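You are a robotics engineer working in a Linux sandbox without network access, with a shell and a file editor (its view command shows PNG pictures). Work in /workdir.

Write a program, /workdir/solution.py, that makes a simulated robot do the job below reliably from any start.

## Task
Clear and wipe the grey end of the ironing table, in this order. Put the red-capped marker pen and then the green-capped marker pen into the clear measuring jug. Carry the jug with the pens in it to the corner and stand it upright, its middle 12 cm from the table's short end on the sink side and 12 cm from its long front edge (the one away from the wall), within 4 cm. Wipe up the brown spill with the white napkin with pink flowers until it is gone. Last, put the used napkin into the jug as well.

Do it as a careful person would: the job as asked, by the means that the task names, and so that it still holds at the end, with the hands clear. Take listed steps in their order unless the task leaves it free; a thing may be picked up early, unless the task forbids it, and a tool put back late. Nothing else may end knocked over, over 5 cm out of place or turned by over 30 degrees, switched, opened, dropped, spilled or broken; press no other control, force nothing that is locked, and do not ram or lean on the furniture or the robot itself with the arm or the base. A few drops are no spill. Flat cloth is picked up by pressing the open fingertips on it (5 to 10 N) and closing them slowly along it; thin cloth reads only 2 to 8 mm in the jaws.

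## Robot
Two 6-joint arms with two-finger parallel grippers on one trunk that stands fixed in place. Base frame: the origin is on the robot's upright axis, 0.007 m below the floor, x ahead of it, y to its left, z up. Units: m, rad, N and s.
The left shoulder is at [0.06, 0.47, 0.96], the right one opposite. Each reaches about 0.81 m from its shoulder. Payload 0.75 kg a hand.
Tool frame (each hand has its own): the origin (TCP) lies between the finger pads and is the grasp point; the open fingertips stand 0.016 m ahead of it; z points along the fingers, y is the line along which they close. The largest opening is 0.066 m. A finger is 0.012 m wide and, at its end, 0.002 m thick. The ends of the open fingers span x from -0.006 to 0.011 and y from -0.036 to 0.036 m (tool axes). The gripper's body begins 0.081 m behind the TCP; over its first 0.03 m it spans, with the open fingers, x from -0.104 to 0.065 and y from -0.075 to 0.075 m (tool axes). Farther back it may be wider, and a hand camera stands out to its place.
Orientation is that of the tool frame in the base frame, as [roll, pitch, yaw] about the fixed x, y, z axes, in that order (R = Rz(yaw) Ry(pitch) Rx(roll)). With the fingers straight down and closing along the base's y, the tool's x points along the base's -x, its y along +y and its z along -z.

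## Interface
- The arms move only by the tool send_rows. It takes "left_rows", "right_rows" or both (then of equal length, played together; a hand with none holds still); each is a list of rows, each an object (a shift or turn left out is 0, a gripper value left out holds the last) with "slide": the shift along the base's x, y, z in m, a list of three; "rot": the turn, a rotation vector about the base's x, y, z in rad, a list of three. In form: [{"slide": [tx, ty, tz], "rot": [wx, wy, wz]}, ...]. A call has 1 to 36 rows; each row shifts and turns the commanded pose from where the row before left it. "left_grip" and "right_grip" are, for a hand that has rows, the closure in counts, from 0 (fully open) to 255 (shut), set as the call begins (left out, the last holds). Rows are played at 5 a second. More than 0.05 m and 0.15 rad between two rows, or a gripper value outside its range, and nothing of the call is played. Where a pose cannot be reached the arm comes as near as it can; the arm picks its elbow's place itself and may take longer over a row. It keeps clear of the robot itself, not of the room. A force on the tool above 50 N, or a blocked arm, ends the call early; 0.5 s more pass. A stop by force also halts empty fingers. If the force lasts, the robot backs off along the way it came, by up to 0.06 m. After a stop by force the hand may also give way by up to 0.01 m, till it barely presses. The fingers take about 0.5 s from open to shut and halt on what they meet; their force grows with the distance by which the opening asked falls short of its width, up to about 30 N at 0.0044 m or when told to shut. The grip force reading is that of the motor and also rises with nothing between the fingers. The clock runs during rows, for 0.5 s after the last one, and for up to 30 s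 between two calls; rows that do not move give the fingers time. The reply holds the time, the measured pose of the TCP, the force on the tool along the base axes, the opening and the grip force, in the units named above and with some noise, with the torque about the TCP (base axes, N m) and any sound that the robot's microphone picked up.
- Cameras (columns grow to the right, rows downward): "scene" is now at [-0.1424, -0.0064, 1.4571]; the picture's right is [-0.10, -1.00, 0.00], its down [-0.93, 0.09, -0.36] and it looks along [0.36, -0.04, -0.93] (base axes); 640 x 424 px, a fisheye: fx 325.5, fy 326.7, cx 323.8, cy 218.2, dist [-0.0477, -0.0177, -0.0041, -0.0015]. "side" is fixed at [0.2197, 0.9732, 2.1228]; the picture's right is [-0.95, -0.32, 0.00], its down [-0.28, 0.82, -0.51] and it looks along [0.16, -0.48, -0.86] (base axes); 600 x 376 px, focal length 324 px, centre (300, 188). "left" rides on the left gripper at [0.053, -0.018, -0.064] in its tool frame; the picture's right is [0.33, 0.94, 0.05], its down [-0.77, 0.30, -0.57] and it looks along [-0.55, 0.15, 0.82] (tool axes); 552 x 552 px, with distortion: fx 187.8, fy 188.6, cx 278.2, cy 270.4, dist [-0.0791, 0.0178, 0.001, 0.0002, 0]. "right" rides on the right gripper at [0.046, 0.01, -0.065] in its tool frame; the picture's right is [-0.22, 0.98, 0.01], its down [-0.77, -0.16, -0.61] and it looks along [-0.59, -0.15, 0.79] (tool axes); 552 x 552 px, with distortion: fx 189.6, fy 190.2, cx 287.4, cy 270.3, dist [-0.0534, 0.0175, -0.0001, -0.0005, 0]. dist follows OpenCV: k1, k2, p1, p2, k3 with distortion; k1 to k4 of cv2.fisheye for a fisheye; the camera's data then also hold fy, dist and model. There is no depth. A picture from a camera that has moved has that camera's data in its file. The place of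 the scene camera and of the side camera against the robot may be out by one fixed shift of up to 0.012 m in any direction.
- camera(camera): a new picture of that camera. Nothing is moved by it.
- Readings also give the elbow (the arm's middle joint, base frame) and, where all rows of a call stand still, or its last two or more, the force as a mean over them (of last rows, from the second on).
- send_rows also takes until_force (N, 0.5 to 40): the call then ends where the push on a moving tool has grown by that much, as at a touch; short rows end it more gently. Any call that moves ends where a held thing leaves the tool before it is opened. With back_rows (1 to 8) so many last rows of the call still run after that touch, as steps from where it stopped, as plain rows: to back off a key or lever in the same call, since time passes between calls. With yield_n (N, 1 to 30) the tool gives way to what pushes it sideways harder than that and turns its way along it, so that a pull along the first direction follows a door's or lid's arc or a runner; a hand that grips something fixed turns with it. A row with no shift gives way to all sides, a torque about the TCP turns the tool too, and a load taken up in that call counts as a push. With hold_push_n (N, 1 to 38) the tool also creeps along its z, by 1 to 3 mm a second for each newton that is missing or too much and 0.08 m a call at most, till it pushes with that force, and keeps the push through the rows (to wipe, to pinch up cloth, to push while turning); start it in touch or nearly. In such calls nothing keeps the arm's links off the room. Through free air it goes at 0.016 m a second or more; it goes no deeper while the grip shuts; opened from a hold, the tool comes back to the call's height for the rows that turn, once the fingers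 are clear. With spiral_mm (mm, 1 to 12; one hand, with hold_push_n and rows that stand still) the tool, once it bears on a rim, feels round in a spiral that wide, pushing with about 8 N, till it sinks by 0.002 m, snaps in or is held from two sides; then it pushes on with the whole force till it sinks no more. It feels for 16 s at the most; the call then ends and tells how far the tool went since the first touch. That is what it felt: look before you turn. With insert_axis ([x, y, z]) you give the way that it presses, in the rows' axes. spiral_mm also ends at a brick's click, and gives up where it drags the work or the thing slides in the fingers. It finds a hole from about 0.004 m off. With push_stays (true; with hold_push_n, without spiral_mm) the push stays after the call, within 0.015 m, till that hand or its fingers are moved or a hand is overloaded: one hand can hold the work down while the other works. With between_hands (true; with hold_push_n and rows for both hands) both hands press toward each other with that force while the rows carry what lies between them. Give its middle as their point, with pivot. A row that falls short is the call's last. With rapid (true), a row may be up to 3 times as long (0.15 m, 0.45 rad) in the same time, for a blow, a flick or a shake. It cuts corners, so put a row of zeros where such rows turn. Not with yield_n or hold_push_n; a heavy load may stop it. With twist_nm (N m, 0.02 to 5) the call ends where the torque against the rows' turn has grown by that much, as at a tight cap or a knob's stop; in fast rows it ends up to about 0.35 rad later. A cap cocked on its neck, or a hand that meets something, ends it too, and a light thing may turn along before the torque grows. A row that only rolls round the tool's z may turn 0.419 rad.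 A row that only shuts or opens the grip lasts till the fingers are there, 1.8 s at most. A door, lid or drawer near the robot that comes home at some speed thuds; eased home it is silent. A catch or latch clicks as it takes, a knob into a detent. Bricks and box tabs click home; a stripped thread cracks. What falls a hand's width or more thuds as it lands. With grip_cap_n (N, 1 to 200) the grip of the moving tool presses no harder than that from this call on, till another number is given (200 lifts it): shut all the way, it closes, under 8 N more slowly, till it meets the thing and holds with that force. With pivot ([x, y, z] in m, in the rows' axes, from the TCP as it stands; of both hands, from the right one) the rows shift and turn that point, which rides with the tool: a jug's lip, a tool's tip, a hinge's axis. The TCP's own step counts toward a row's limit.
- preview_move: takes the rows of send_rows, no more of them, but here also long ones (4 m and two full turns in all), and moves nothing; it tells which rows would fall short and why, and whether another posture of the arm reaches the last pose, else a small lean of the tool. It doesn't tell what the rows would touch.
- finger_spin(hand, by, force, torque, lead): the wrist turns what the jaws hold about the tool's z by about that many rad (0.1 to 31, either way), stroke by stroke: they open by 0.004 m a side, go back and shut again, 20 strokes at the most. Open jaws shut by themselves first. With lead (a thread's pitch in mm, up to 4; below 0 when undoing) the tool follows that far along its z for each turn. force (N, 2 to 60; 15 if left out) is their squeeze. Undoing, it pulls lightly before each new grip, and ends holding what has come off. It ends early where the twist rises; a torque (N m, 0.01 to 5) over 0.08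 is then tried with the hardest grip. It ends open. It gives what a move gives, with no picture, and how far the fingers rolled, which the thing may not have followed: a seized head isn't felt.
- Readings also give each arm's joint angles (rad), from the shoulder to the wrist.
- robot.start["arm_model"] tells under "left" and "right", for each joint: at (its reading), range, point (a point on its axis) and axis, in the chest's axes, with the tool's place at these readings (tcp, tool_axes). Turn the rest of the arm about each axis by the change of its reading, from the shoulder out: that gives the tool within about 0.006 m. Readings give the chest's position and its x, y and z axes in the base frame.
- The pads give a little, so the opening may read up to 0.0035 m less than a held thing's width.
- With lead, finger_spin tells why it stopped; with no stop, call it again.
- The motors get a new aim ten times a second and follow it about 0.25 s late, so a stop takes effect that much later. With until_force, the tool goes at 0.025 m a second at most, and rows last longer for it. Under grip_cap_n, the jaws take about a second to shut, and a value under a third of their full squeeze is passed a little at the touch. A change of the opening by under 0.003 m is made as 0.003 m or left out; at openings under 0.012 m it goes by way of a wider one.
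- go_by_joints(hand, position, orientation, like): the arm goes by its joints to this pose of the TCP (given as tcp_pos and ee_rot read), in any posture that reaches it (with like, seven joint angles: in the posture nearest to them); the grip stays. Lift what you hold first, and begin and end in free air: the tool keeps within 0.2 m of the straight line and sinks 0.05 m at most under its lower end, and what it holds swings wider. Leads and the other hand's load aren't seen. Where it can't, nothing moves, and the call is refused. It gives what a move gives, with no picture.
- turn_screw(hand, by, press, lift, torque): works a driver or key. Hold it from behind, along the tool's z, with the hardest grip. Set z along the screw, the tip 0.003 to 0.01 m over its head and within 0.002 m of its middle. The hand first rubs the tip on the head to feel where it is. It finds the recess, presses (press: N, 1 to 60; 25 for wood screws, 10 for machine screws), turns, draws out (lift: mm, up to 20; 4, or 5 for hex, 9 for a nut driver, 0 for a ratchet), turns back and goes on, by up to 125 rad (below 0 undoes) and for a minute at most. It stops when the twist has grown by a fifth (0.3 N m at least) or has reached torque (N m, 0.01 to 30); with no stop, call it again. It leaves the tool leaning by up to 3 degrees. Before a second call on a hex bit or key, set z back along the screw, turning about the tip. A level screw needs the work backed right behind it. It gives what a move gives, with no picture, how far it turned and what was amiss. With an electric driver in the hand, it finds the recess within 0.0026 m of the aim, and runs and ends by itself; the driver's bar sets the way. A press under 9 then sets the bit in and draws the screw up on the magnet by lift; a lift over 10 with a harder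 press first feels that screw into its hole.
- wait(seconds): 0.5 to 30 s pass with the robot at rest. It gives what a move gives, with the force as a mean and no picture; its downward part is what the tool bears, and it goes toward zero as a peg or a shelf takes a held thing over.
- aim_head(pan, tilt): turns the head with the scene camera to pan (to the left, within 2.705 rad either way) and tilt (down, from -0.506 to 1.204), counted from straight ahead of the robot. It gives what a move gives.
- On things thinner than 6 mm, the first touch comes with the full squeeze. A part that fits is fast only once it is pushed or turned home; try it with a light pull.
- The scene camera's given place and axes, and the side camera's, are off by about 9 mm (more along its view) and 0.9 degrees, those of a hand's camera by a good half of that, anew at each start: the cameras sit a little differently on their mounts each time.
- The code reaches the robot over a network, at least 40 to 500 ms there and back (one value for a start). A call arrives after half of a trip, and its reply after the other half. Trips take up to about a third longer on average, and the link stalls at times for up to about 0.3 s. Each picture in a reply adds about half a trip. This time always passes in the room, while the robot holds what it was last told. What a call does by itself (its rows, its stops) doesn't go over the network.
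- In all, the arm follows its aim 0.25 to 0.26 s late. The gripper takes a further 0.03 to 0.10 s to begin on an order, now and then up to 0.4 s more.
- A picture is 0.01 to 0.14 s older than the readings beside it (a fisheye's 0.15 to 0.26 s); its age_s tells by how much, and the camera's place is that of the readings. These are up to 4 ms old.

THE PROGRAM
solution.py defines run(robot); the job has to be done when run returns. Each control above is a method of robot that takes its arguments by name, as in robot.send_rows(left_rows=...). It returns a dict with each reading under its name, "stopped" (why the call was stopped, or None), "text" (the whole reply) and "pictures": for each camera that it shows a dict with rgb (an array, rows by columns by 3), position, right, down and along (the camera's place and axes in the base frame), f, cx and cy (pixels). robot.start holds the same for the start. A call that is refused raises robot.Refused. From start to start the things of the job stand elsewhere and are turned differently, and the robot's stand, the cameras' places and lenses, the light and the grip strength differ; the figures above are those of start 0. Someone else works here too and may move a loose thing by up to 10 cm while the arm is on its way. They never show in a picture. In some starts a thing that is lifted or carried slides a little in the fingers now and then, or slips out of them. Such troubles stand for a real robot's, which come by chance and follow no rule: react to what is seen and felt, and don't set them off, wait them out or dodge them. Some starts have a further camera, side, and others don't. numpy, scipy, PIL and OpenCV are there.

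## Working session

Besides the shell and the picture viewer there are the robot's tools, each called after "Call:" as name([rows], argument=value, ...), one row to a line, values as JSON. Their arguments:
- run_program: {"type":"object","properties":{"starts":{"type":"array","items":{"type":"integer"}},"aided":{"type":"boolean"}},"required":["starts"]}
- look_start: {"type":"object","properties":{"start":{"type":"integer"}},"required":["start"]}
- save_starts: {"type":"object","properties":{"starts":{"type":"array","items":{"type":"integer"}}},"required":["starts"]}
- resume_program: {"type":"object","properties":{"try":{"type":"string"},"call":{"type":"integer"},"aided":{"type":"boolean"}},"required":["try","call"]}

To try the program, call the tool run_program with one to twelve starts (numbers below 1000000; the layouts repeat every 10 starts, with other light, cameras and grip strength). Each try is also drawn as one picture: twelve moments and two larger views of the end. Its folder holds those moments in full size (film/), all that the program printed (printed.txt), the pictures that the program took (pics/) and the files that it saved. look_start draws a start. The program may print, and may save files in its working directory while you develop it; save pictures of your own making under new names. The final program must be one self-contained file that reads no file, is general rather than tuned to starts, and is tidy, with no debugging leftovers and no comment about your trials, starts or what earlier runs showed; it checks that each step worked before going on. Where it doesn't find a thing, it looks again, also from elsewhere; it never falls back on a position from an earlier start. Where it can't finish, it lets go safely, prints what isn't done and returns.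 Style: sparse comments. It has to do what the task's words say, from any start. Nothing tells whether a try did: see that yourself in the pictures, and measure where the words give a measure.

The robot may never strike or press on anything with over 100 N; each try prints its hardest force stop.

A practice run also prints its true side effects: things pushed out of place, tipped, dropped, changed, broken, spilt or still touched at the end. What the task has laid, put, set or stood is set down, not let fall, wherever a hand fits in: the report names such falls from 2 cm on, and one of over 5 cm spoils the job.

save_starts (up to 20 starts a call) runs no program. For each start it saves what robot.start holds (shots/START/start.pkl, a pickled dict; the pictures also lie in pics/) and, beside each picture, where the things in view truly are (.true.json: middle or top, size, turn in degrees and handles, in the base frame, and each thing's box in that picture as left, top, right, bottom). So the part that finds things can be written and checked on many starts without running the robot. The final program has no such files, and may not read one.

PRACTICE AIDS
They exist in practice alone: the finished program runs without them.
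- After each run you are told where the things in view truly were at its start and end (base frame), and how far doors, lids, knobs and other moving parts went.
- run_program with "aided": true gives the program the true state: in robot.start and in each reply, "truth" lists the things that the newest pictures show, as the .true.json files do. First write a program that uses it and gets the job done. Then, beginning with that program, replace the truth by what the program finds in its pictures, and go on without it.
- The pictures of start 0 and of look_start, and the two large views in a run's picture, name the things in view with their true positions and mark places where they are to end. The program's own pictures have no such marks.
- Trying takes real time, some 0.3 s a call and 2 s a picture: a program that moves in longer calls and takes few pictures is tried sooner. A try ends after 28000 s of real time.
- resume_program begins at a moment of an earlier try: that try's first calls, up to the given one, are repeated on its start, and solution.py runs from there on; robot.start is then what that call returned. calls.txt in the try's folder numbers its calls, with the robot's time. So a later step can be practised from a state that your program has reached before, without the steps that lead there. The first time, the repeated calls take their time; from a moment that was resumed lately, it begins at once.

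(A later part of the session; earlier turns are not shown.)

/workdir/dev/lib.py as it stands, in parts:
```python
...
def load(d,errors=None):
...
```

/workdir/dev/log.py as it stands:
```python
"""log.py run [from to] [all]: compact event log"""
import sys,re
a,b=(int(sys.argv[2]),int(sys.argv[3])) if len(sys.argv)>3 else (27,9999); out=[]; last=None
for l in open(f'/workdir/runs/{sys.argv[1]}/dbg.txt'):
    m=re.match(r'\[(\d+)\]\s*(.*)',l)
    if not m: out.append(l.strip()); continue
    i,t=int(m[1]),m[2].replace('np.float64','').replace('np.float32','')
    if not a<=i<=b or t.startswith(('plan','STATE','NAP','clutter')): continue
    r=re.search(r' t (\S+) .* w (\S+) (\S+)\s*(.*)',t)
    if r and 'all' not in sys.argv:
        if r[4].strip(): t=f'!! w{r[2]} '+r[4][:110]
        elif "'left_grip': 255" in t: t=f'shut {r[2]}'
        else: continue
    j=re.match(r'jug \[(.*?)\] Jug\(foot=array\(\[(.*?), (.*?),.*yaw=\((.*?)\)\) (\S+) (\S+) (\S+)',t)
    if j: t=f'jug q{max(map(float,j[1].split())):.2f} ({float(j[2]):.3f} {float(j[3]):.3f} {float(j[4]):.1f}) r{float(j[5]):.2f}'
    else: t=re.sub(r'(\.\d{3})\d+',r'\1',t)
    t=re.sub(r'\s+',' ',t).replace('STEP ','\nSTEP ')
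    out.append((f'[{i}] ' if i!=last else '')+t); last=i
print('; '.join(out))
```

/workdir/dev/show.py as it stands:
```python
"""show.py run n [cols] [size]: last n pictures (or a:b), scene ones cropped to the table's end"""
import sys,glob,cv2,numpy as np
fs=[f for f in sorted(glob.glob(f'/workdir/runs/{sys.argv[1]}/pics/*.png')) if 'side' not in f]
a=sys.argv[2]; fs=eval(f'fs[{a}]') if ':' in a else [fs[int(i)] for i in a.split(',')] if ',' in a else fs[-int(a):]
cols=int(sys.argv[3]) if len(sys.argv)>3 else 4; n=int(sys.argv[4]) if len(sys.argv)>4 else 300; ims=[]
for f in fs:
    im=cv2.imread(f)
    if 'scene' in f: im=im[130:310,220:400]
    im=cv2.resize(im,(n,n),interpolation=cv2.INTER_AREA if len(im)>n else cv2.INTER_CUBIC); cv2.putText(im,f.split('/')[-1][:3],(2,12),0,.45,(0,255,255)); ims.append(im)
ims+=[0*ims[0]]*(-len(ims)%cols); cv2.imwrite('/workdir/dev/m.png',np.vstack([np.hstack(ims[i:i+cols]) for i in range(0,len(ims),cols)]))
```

```bash
cd /workdir && grep -l leant runs/012*/dbg.txt; python dev/log.py 012_start2 128 330 | cut -c1-1700; python - <<'E'
import pickle
l=pickle.load(open('/workdir/runs/012_start9/log.pkl','rb')); print(l[0][-1]['arm_model']['left']['range']); print([x for x in l[248][-1]['text'].split('\n') if 'reach' in x or 'left_joint' in x], l[246][-1]['left_joint angles'])
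E
python dev/show.py 012_start9 18 6 260; cp dev/m.png dev/a.png; ls runs/012_start2/pics/*.png | wc -l; ls runs/012_start2/pics/*.png | grep -v side | grep -n scene | tr '\n' ' ' | sed 's/runs.012_start2.pics.//g'
```

```text
runs/012_start2/dbg.txt
[128] cloth pinch 0.104 0.711 0.0 0.7 0.001; [130] napkin in place 0.958 0.736; [139] touch -2.803 8.713; [140] !! w0.065 ['the left forearm leant on something, up to 11 N']; [141] !! w0.066 ['the left forearm leant on something, up to 6 N']; [142] !! w0.065 ['the left forearm leant on something, up to 4 N']; [147] cloth pinch 0.041 0.697 -0.4 0.7 0.001; [149] napkin in place 0.866 0.704; [156] touch -2.399 8.565; [164] cloth pinch 0.008 0.687 -0.4 0.7 0.003; [166] napkin in place 0.904 0.656; [172] touch -2.039 5.726; [177] shut 0.001; [178] strokes -1.2 0.6 -0.4 0.018 56 56 0.018; [184] touch 4.402 10.402; [191] drops 155 hidden 0.210; strokes -1.6 0.45 -0.8 0.007 46 46 0.014; [197] touch 0.727 6.727; [204] drops 22 hidden 0.13; strokes 0.4 0.15 0.0 0.002 19 19 0.006; [210] touch 4.319 10.319; [216] drops 126 hidden 0.294; strokes -0.8 0.6 -1.6 0.011 56 56 0.017; [222] touch 3.863 9.863; [229] drops 71 hidden 0.313; strokes -1.2 0.6 0.0 0.025 38 38 0.020; [236] touch -1.765 8.234; [243] drops 0 hidden 0.0; 
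STEP putting the napkin into the jug; [245] jug q0.28 (0.437 0.699 2.7) r0.21; stuffing 0.03 0.0 0.0; [260] jug q0.23 (0.534 0.703 2.4) r0.10; [270] jug q0.26 (0.349 1.242 5.6) r0.14; [280] jug q0.24 (0.346 1.238 4.6) r0.11; [290] jug q0.26 (0.348 1.241 5.6) r0.15
[[-3.05433, 3.05433], [-1.81514, 1.22173], [0.0, 0.0], [0.03491, 3.10669], [-3.05433, 3.05433], [-1.8326, 2.19911], [-3.05433, 3.05433]]
['left_joint angles: [-1.0, 0.37, 0.0, 0.621, 0.401, 2.194, -0.583]', 'left hand out of reach, approached as far as the arm can: row 9 (row 9: joint 5 at its end (1 is at the shoulder); short by 0.007 m and 0.052 rad)'] [-0.606, 0.38, 0.0, 0.567, -0.08, 2.103, 0.33]
88
3:000_scene.png 4:002_scene.png 52:219_scene.png 55:233_scene.png 58:246_scene.png 61:260_scene.png 64:275_scene.png 68:283_scene.png 69:286_scene.png 70:292_scene.png 
```

View /workdir/dev/a.png

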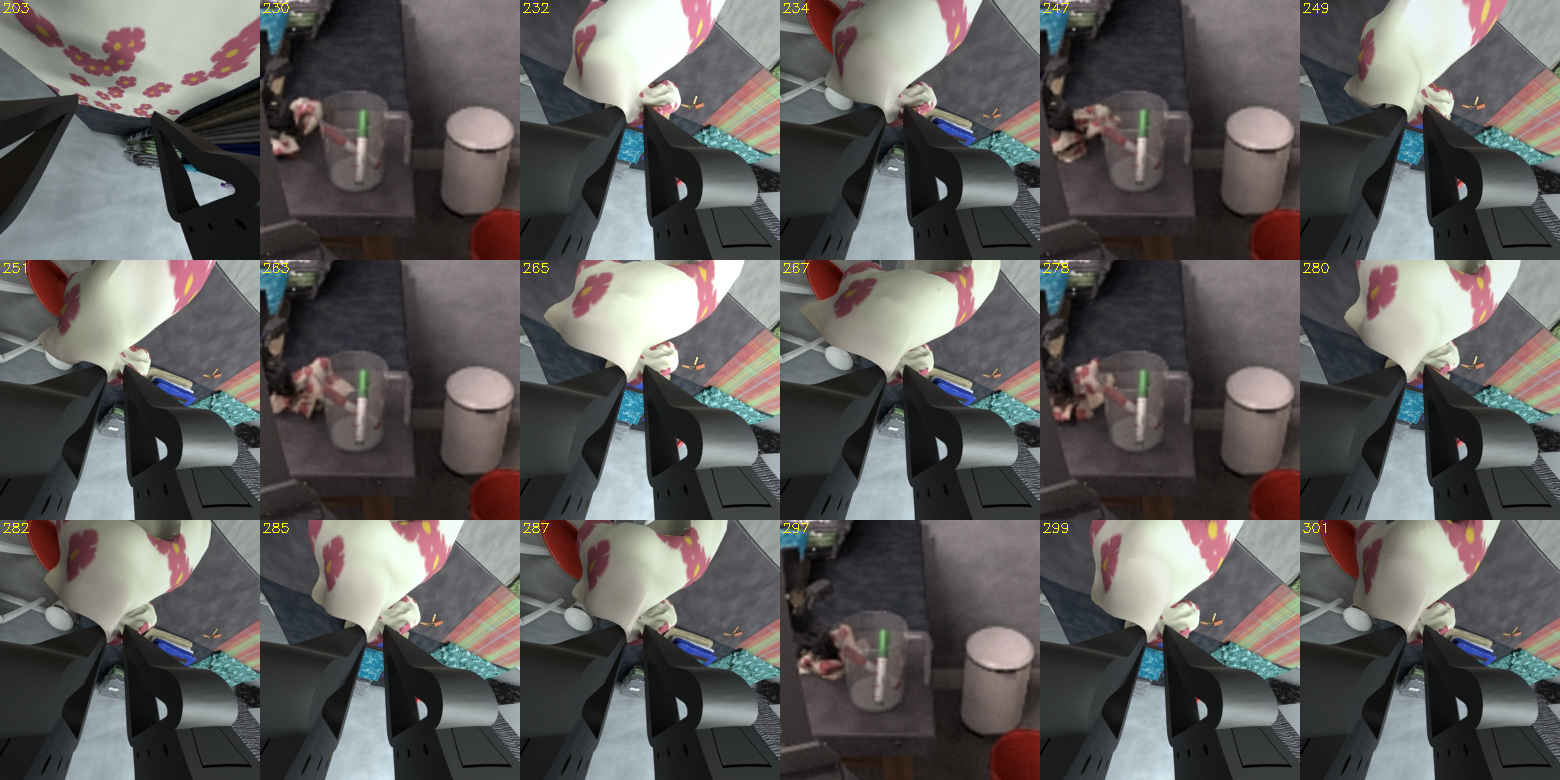

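```bash
cd /workdir && ls . parts dev runs && wc -l parts/* && cat build.py
```

```text
.:
build.py
dev
parts
pics
runs
shots
solution.py
start0

dev:
a.png
a.txt
b.png
ba1.py
cam.py
design.py
e1.py
e2.py
e3.py
explore1.py
explore2.py
fit1.py
fit2.py
fit3.py
harness.py
kin.py
lib.py
log.py
m.png
mock.py
mont.py
shape.py
show.py
side0.png
side10.png
t1.py
t10.py
t11.py
t2.py
t3.py
t4.py
t5.py
t6.py
t7.py
t8.py
t9.py
tips.py
truth.py
x_start0

parts:
10_base.py
20_view.py
30_find.py
40_arm.py
45_plan.py
50_job.py

runs:
002_start0
003_start0
003_start3
003_start6
004_start0
005_start1
005_start10
005_start2
005_start3
005_start4
005_start5
005_start6
005_start7
005_start8
005_start9
006_start3
007_start0
007_start2
007_start7
008_start7
009_start7
010_start7
011_start7
012_start0
012_start1
012_start2
012_start9
  174 parts/10_base.py
  230 parts/20_view.py
  420 parts/30_find.py
  111 parts/40_arm.py
  164 parts/45_plan.py
  363 parts/50_job.py
 1462 total
"""build.py final | dev | exp <script> <state.pkl>"""
import sys,glob,re,base64
src=''.join(open(f).read().rstrip('\n')+'\n\n' for f in sorted(glob.glob('/workdir/parts/*.py'))).rstrip('\n')+'\n'
if sys.argv[1]=='final':
    src=re.sub(r'^ *dbg\w*\(.*\n','',src,flags=re.M); assert 'dbg' not in src
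else:
    if sys.argv[1]=='exp':
        src+=f'\n_BLOB = {base64.b64encode(open(sys.argv[3],"rb").read())!r}\n'+open(sys.argv[2]).read()+'\ndef run(robot):\n    experiment(_restore(robot, _BLOB))\n'
    if sys.argv[1]=='dev' and len(sys.argv)>2: src=src.replace('    while steps:',f'    steps = steps[:{sys.argv[2]}]\n    while steps:')
    src+=open('/workdir/dev/harness.py').read()
compile(src,'solution.py','exec'); open('/workdir/solution.py','w').write(src)
```

```bash
cd /workdir && cat parts/10_base.py parts/20_view.py
```

```text
"""Pens into the jug, jug to the corner, spill wiped, napkin into the jug; all with the left arm."""
from dataclasses import dataclass, replace
from itertools import combinations, product

import cv2
import numpy as np
from numpy.linalg import norm
from scipy import ndimage
from scipy.optimize import minimize
from scipy.sparse import coo_matrix
from scipy.sparse.csgraph import connected_components
from scipy.spatial import cKDTree
from scipy.spatial.distance import cdist
from scipy.spatial.transform import Rotation

UP = np.array([0.0, 0.0, 1.0])
JOINTS = [0, 1, 3, 4, 5, 6]
OPEN = 0.066
TIP = 0.016
JUG_FLOOR = 0.006
# Cross sections of a finger in the tool frame: z, x from, x to, thickness.
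FINGER = [(TIP, -0.004, 0.010, 0.002), (-0.015, -0.008, 0.012, 0.016),
          (-0.036, -0.012, 0.016, 0.036), (-0.081, -0.020, 0.020, 0.036)]
# Boxes round the camera, the body, its bracket and the wrist, by opposite corners.
BODY = np.array([[(0.035, -0.040, -0.10), (0.072, 0.005, -0.058)], [(-0.045, -0.075, -0.15), (0.065, 0.075, -0.081)],
                 [(-0.104, -0.035, -0.20), (0.0, 0.035, -0.081)], [(-0.05, -0.05, -0.26), (0.05, 0.05, -0.15)]])


class Trouble(Exception):
    """A step cannot be finished."""


# ---------------------------------------------------------------- geometry

def expm(w):
    return Rotation.from_rotvec(np.reshape(w, (-1, 3))).as_matrix().reshape(np.shape(w) + (3,))


def logm(R):
    return Rotation.from_matrix(R).as_rotvec()


def about(axis, angle):
    return expm(np.multiply.outer(angle, np.eye(3)["xyz".index(axis)]))


def unit(v):
    return v / np.maximum(norm(v, axis=-1, keepdims=True), 1e-9)


def heading(angle):
    return np.stack([np.cos(angle), np.sin(angle), np.zeros_like(angle)], -1)


def bearing(v):
    return np.arctan2(v[..., 1], v[..., 0])


def wrap(angle):
    return (angle + np.pi) % (2 * np.pi) - np.pi


def at_height(p, z):
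    return np.array([p[0], p[1], z])


def gap(a, b):
    return norm((np.asarray(a) - b)[..., :2], axis=-1)


def pointing(azimuth, tilt=0.0, roll=0.0, side=0.0):
    """Fingers down, swung out along the azimuth by tilt and to its left by side."""
    return about("z", azimuth) @ about("x", side) @ about("y", np.pi - tilt) @ about("z", roll)


def straightened(R):
    """The nearest orientation with the fingers straight down."""
    return expm(unit(np.cross(UP, R[:, 2])) * np.arccos(min(1, -R[2, 2]))) @ R


def finger_sections(width, sign):
    return np.array([[(x, sign * (width / 2 + y), z) for x in (x0, x1) for y in (0, thick)]
                     for z, x0, x1, thick in FINGER])


def clearance(p, R, width, points, floor):
    """The room between the hand and these points, and between its body and the floor."""
    def outside(*beyond):
        return np.sqrt(sum(np.maximum(d, 0)**2 for d in beyond)) + np.minimum(np.maximum.reduce(beyond), 0)

    x, y, z = local = ((points - p) @ R).T
    depth, *profile = np.array(FINGER[::-1]).T
    x0, x1, thick = (np.interp(z, depth, values) for values in profile)
    parts = [outside(np.maximum(x0 - x, x - x1), abs(abs(y) - (width + thick) / 2) - thick / 2,
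                     np.maximum(depth[0] - z, z - TIP))]
    parts += [outside(*np.maximum(low[:, None] - local, local - high[:, None])) for low, high in BODY]
    return np.min(parts, initial=p[2] + (BODY * R[2]).min(1).sum(1).min() - floor)


def tip_drop(R, width):
    """How far the lowest corner of the fingertips lies under the TCP."""
    return -(R[..., 2, :] @ np.vstack([finger_sections(width, sign)[0] for sign in (-1, 1)]).T).min(-1)


class Chain:
    """Kinematics of the left arm and the errors of its joint zeros, camera mount and footing."""

    def __init__(self, start):
        model = start["arm_model"]["left"]
        point = np.array(model["point"])
        self.shoulder = point[1] + start["chest position"]
        self.upper = norm(point[3] - point[1])
        self.fore = norm(point[5] - point[3])
        self.hand = norm(model["tcp"] - point[5])
        upper = about("z", model["at"][0]) @ (point[3] - point[1])
        self.kink = np.arctan2(upper[0], upper[2]) - model["at"][1]
        self.low, self.high = np.array(model["range"])[JOINTS].T
        self.low[2:5] = self.kink + 0.42, -2.0, 0.25
        self.high[3] = 2.0
        self.errors = np.zeros(12)
        self.lean = np.eye(3)

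    def forward(self, q):
        yaw, a, b = about("z", -q[0]), q[1] + self.kink, q[1] + q[2]
        wrist = yaw @ [self.upper * np.sin(a) + self.fore * np.sin(b), 0,
                       self.upper * np.cos(a) + self.fore * np.cos(b)]
        R = yaw @ about("y", b) @ about("z", -q[3]) @ about("y", q[4]) @ about("z", -q[5])
        return self.shoulder + wrist + self.hand * R[:, 2], R

    def inverse(self, p, R):
        wrist = p - self.hand * R[..., 2] - self.shoulder
        yaw, out, up = bearing(wrist), norm(wrist[..., :2], axis=-1), wrist[..., 2]
        cosine = (out**2 + up**2 - self.upper**2 - self.fore**2) / (2 * self.upper * self.fore)
        bend = np.arccos(np.clip(cosine, -1, 1))
        a = np.arctan2(out, up) - np.arctan2(self.fore * np.sin(bend), self.upper + self.fore * np.cos(bend))
        M = np.swapaxes(about("z", yaw) @ about("y", a + bend), -1, -2) @ R
        return np.stack([-yaw, a - self.kink, bend + self.kink, -np.arctan2(M[..., 1, 2], M[..., 0, 2]),
                         np.arccos(np.clip(M[..., 2, 2], -1, 1)), -np.arctan2(M[..., 2, 1], -M[..., 2, 0])], -1)

    def joints(self, p, R):
        """The joint readings at a true pose."""
        return self.inverse(self.shoulder + (p - self.shoulder) @ self.lean, self.lean.T @ R) - self.errors[:6]

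    def pose(self, q, errors=None):
        """The true pose at these joint readings."""
        p, R = self.forward(q + (self.errors if errors is None else errors)[:6])
        return self.shoulder + self.lean @ (p - self.shoulder), self.lean @ R

    def as_read(self, p, R):
        return self.forward(self.joints(p, R))

    def as_true(self, p, R):
        return self.pose(self.inverse(p, R))

    def slack(self, p, R):
        """The least angle that any joint has left at this pose; below zero it is out of reach."""
        q = self.joints(p, R)
        return np.minimum(q - self.low, self.high - q).min(-1) - 0.05

    def nearest(self, p, R):
        """A pose within reach at the same height, drawn in or turned as little as needed."""
        for _ in range(60):
            q = self.joints(p, R)
            if q[2] < self.low[2] + 0.05:
                p = p - 0.006 * heading(self.azimuth(p - self.hand * R[:, 2]))
            elif self.slack(p, R) < -0.005:
                R = self.pose(q.clip(self.low + 0.05, self.high - 0.05))[1]
            else:
                break
        return p, R

    def azimuth(self, p):
        return bearing(p - self.shoulder)


# ---------------------------------------------------------------- pictures

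class Grid:
    """A level raster: columns run along x, rows along y."""

    def __init__(self, centre, half, step):
        self.step = step
        self.origin = np.array([centre[0] - half, centre[1] - half, centre[2]])
        cells = np.arange(int(2 * half / step) + 1)
        self.points = self.point(np.stack(np.meshgrid(cells, cells), -1))

    def point(self, cell):
        cell = np.asarray(cell, float)
        return self.origin + self.step * np.concatenate([cell, 0 * cell[..., :1]], -1)

    def cell(self, p):
        return (np.asarray(p) - self.origin)[..., :2] / self.step

    def disc(self, radius):
        n = 2 * max(1, round(radius / self.step)) + 1
        return cv2.getStructuringElement(cv2.MORPH_ELLIPSE, (n, n))


def lookup(image, uv):
    flat = uv.reshape(-1, uv.shape[-2], 2).astype(np.float32)
    found = cv2.remap(image, flat, None, cv2.INTER_LINEAR, borderMode=cv2.BORDER_CONSTANT)
    return found.reshape(uv.shape[:-1] + image.shape[2:])


class View:
    """A picture with its camera."""

    def __init__(self, picture):
        self.rgb = np.ascontiguousarray(picture["rgb"], np.uint8)
        self.place = np.array(picture["position"], float)
        self.axes = expm(logm(np.array([picture[k] for k in ("right", "down", "along")]).T))
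        self.focal = np.array([picture["f"], picture.get("fy", picture["f"])])
        self.middle = np.array([picture["cx"], picture["cy"]])
        self.dist = np.array(picture.get("dist", np.zeros(5)), float)
        self.fisheye = picture.get("model") == "fisheye"
        self.free = np.zeros(self.rgb.shape[:2], np.uint8)
        self.free[3:-3, 3:-3] = 255

    def pixels(self, points):
        local = (np.asarray(points) - self.place) @ self.axes
        xy = (local[..., :2] / np.maximum(local[..., 2:], 1e-4)).clip(-8, 8)
        r2, d = (xy**2).sum(-1, keepdims=True), self.dist
        if self.fisheye:
            r = np.sqrt(r2) + 1e-9
            angle = np.arctan(r)
            xy = xy * angle * np.polyval([*d[::-1], 1], angle**2) / r
        else:
            skew = d[[3, 2]]
            xy = xy * (np.polyval([d[4], d[1], d[0], 1], r2) + 2 * (xy @ skew)[..., None]) + r2 * skew
        return (xy * self.focal + self.middle).clip(-3000, 3000)

    def local_rays(self, uv):
        K = np.array([[self.focal[0], 0, self.middle[0]], [0, self.focal[1], self.middle[1]], [0, 0, 1]])
        uv = np.asarray(uv, float).reshape(-1, 1, 2)
        if self.fisheye:
            xy = cv2.fisheye.undistortPoints(uv, K, self.dist)
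        else:
            xy = cv2.undistortPointsIter(uv, K, self.dist, None, None, (3, 30, 1e-6))
        return unit(np.c_[xy[:, 0], np.ones(len(xy))])

    def hide(self, points):
        cv2.fillConvexPoly(self.free, cv2.convexHull(self.pixels(points).astype(np.int32)), 0)
        return self

    def sample(self, points, image=None):
        """The picture at these points of the room, and which of them it shows."""
        uv = self.pixels(points)
        return lookup(self.rgb if image is None else image, uv), lookup(self.free, uv) == 255


class HandView(View):
    """A picture of the hand camera, placed by the calibrated arm, with the fingers masked."""

    def __init__(self, picture, chain, read_pose, width):
        super().__init__(picture)
        self.chain, self.joints, self.width = chain, chain.inverse(*read_pose), width
        p, R = read_pose
        self.mount = R.T @ (self.place - p), R.T @ self.axes
        self.settle()

    def pose(self, errors):
        p, R = self.chain.pose(self.joints, errors)
        return p + R @ (self.mount[0] + errors[9:]), R @ expm(errors[6:9]) @ self.mount[1]

    def settle(self):
        self.place, self.axes = self.pose(self.chain.errors)
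        self.tool = p, R = self.chain.pose(self.joints)
        hidden = np.zeros_like(self.free)
        for sign in (-1, 1):
            sections = finger_sections(self.width, sign)
            for a, b in zip(sections, sections[1:]):
                uv = self.pixels(np.linspace(a, b, 5).reshape(-1, 3) @ R.T + p)
                cv2.fillConvexPoly(hidden, cv2.convexHull(uv.astype(np.int32)), 255)
        hidden[int(0.88 * len(hidden)):] = 255
        margin = 15 if self.chain.errors.any() else 41
        self.free[3:-3, 3:-3] = 255 - cv2.dilate(hidden, np.ones((margin, margin), np.uint8))[3:-3, 3:-3]


# ---------------------------------------------------------------- calibration

@dataclass
class Features:
    ground: np.ndarray
    rays: np.ndarray
    codes: np.ndarray
    angles: np.ndarray


def features(view, grid):
    """SIFT features of the picture as it would look from straight above."""
    rgb, seen = view.sample(grid.points)
    grey = cv2.cvtColor(rgb, cv2.COLOR_RGB2GRAY)
    sift = cv2.SIFT_create(1500, contrastThreshold=0.012)
    keys = [k for k in sift.detect(grey, cv2.erode(seen.astype(np.uint8), grid.disc(0.008))) if k.size < 22]
    keys, codes = sift.compute(grey, keys + [cv2.KeyPoint(0, 0, 2)] * max(0, 2 - len(keys)))
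    ground = grid.point(np.array([k.pt for k in keys]) - 0.25)
    return Features(ground, view.local_rays(view.pixels(ground)), unit(np.sqrt(codes)),
                    np.radians([k.angle for k in keys]))


def feature_tracks(views, found, tolerance):
    """Marks seen in three views or more: for each sighting its view, its mark and its ray."""
    first = np.cumsum([0] + [len(f.rays) for f in found])
    links = []
    for i, j in combinations(range(len(views)), 2):
        a, b, base = found[i], found[j], views[j].place - views[i].place
        off_plane = unit(np.cross(a.rays @ views[i].axes.T, base)) @ views[j].axes @ b.rays.T
        possible = ((abs(off_plane) < tolerance) & (np.cos(a.angles[:, None] - b.angles) > 0.92)
                    & (cdist(a.ground, b.ground) < 0.7 * (norm(base) + tolerance)))
        likeness = np.where(possible, a.codes @ b.codes.T, 0)
        each, best = np.arange(len(likeness)), likeness.argmax(1)
        second, top = np.partition(likeness, -2, axis=1)[:, -2:].T
        good = (1 - top < 0.5 * (1 - np.maximum(second, 0.88))) & (likeness.argmax(0)[best] == each)
        links.append(np.c_[each + first[i], best + first[j]][good])
    links = np.vstack(links)
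    _, mark = connected_components(coo_matrix((np.ones(len(links)), links.T), (first[-1],) * 2), directed=False)
    owner = np.repeat(np.arange(len(views)), np.diff(first))
    sightings = coo_matrix((np.ones(len(mark)), (mark, owner))).toarray()
    keep = (sightings[mark, owner] == 1) & ((sightings == 1).sum(1) >= 3)[mark]
    return owner[keep], np.unique(mark[keep], return_inverse=True)[1], np.vstack([f.rays for f in found])[keep]


def calibrate(chain, views, centre):
    """Finds the chain's errors from overlapping views. Returns the marks that it placed in the room."""
    grid = Grid(centre, 0.55, 0.0015)
    found = [features(view, grid) for view in views]
    for tolerance in (0.25, 0.03, 0.01):
        marks = bundle_adjust(chain, views, centre, *feature_tracks(views, found, tolerance))
    return marks


def bundle_adjust(chain, views, centre, owner, mark, rays):
    if len(mark) < 90:
        return np.zeros((0, 3))
    spread = np.repeat([0.008, 0.06, 0.006, 0.005], 3)
    noise = 0.002

    def per_mark(values):
        total = np.zeros((mark.max() + 1,) + values.shape[1:])
        np.add.at(total, mark, values)
        return total

    def sight_lines(errors):
        places, axes = map(np.array, zip(*(v.pose(errors) for v in views)))
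        return places[owner], np.einsum("nij,nj->ni", axes[owner], rays)

    def misses(errors):
        start, along = sight_lines(errors)
        return unit(points[mark] - start) - along

    errors = chain.errors.copy()
    start, along = sight_lines(errors)
    hits = start + along * (centre[2] - start[:, 2:]) / np.minimum(along[:, 2:], -0.1)
    points = per_mark(hits) / np.bincount(mark)[:, None]
    for tolerance in np.r_[np.geomspace(0.08, noise, 25), [noise] * 8]:
        miss = misses(errors)
        weight = (1 / (1 + (norm(miss, axis=1) / tolerance)**2) / tolerance**2)[:, None, None]
        reach = points[mark] - sight_lines(errors)[0]
        u = unit(reach)
        by_point = (np.eye(3) - u[:, :, None] * u[:, None]) / norm(reach, axis=1)[:, None, None]
        by_error = np.stack([(misses(errors + d) - miss) / 1e-5 for d in 1e-5 * np.eye(12)], -1)
        doubt = np.linalg.inv(per_mark(weight * by_point @ by_point) + 25 * np.eye(3))
        cross = per_mark(weight * by_point @ by_error)
        pull = per_mark(weight * by_point @ miss[..., None])
        passed = np.swapaxes(cross, 1, 2) @ doubt
        weighted = np.swapaxes(weight * by_error, 1, 2)
        normal = (weighted @ by_error).sum(0) - (passed @ cross).sum(0) + np.diag(spread**-2)
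        slope = ((weighted @ miss[..., None]).sum(0) - (passed @ pull).sum(0))[:, 0] + errors / spread**2
        step = -np.linalg.solve(normal, slope)
        errors = errors + step
        points = points - (doubt @ (pull + cross @ step[:, None]))[..., 0].clip(-0.05, 0.05)
    fits = norm(misses(errors), axis=1) < 2.5 * noise
    if fits.mean() < 0.5:
        return np.zeros((0, 3))
    chain.errors = errors
    for view in views:
        view.settle()
    return points[(per_mark(1.0 * ~fits) == 0) & (doubt[:, 2, 2] < 0.007**2)]


def level(chain, views, marks, centre):
    """Leans the chain so that the table is level. Returns the table's height and the levelled marks."""
    near = marks[(gap(marks, centre) < 0.45) & (abs(marks[:, 2] - centre[2]) < 0.2)] - centre
    if len(near) < 30:
        return None, marks
    terms = np.c_[near[:, :2], np.ones(len(near))]
    weight = 1 / np.sqrt((cdist(near, near) < 0.05).sum(1))
    bins = np.arange(-0.22, 0.22, 0.001)
    slopes = np.array(list(product(np.linspace(-0.045, 0.045, 13), repeat=2)))
    votes = ndimage.gaussian_filter1d(
        [np.histogram(near[:, 2] - near[:, :2] @ s, bins, weights=weight)[0] for s in slopes], 3)
    lowest = np.argmax(votes.max(0) > 0.5 * votes.max())
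    i, k = np.unravel_index((votes * (np.arange(votes.shape[1]) < lowest + 25)).argmax(), votes.shape)
    plane = np.r_[slopes[i], bins[k]]
    for _ in range(20):
        weighted = terms.T * weight * np.exp(-((terms @ plane - near[:, 2]) / 0.005)**2)
        plane = np.linalg.solve(weighted @ terms + np.diag([0.01, 0.01, 0]), weighted @ near[:, 2])
    turn = expm([-plane[1], plane[0], 0])
    chain.lean = turn @ chain.lean
    for view in views:
        view.settle()
    levelled = chain.shoulder + (np.vstack([centre + plane[2] * UP, marks]) - chain.shoulder) @ turn.T
    return levelled[0, 2], levelled[1:]
```

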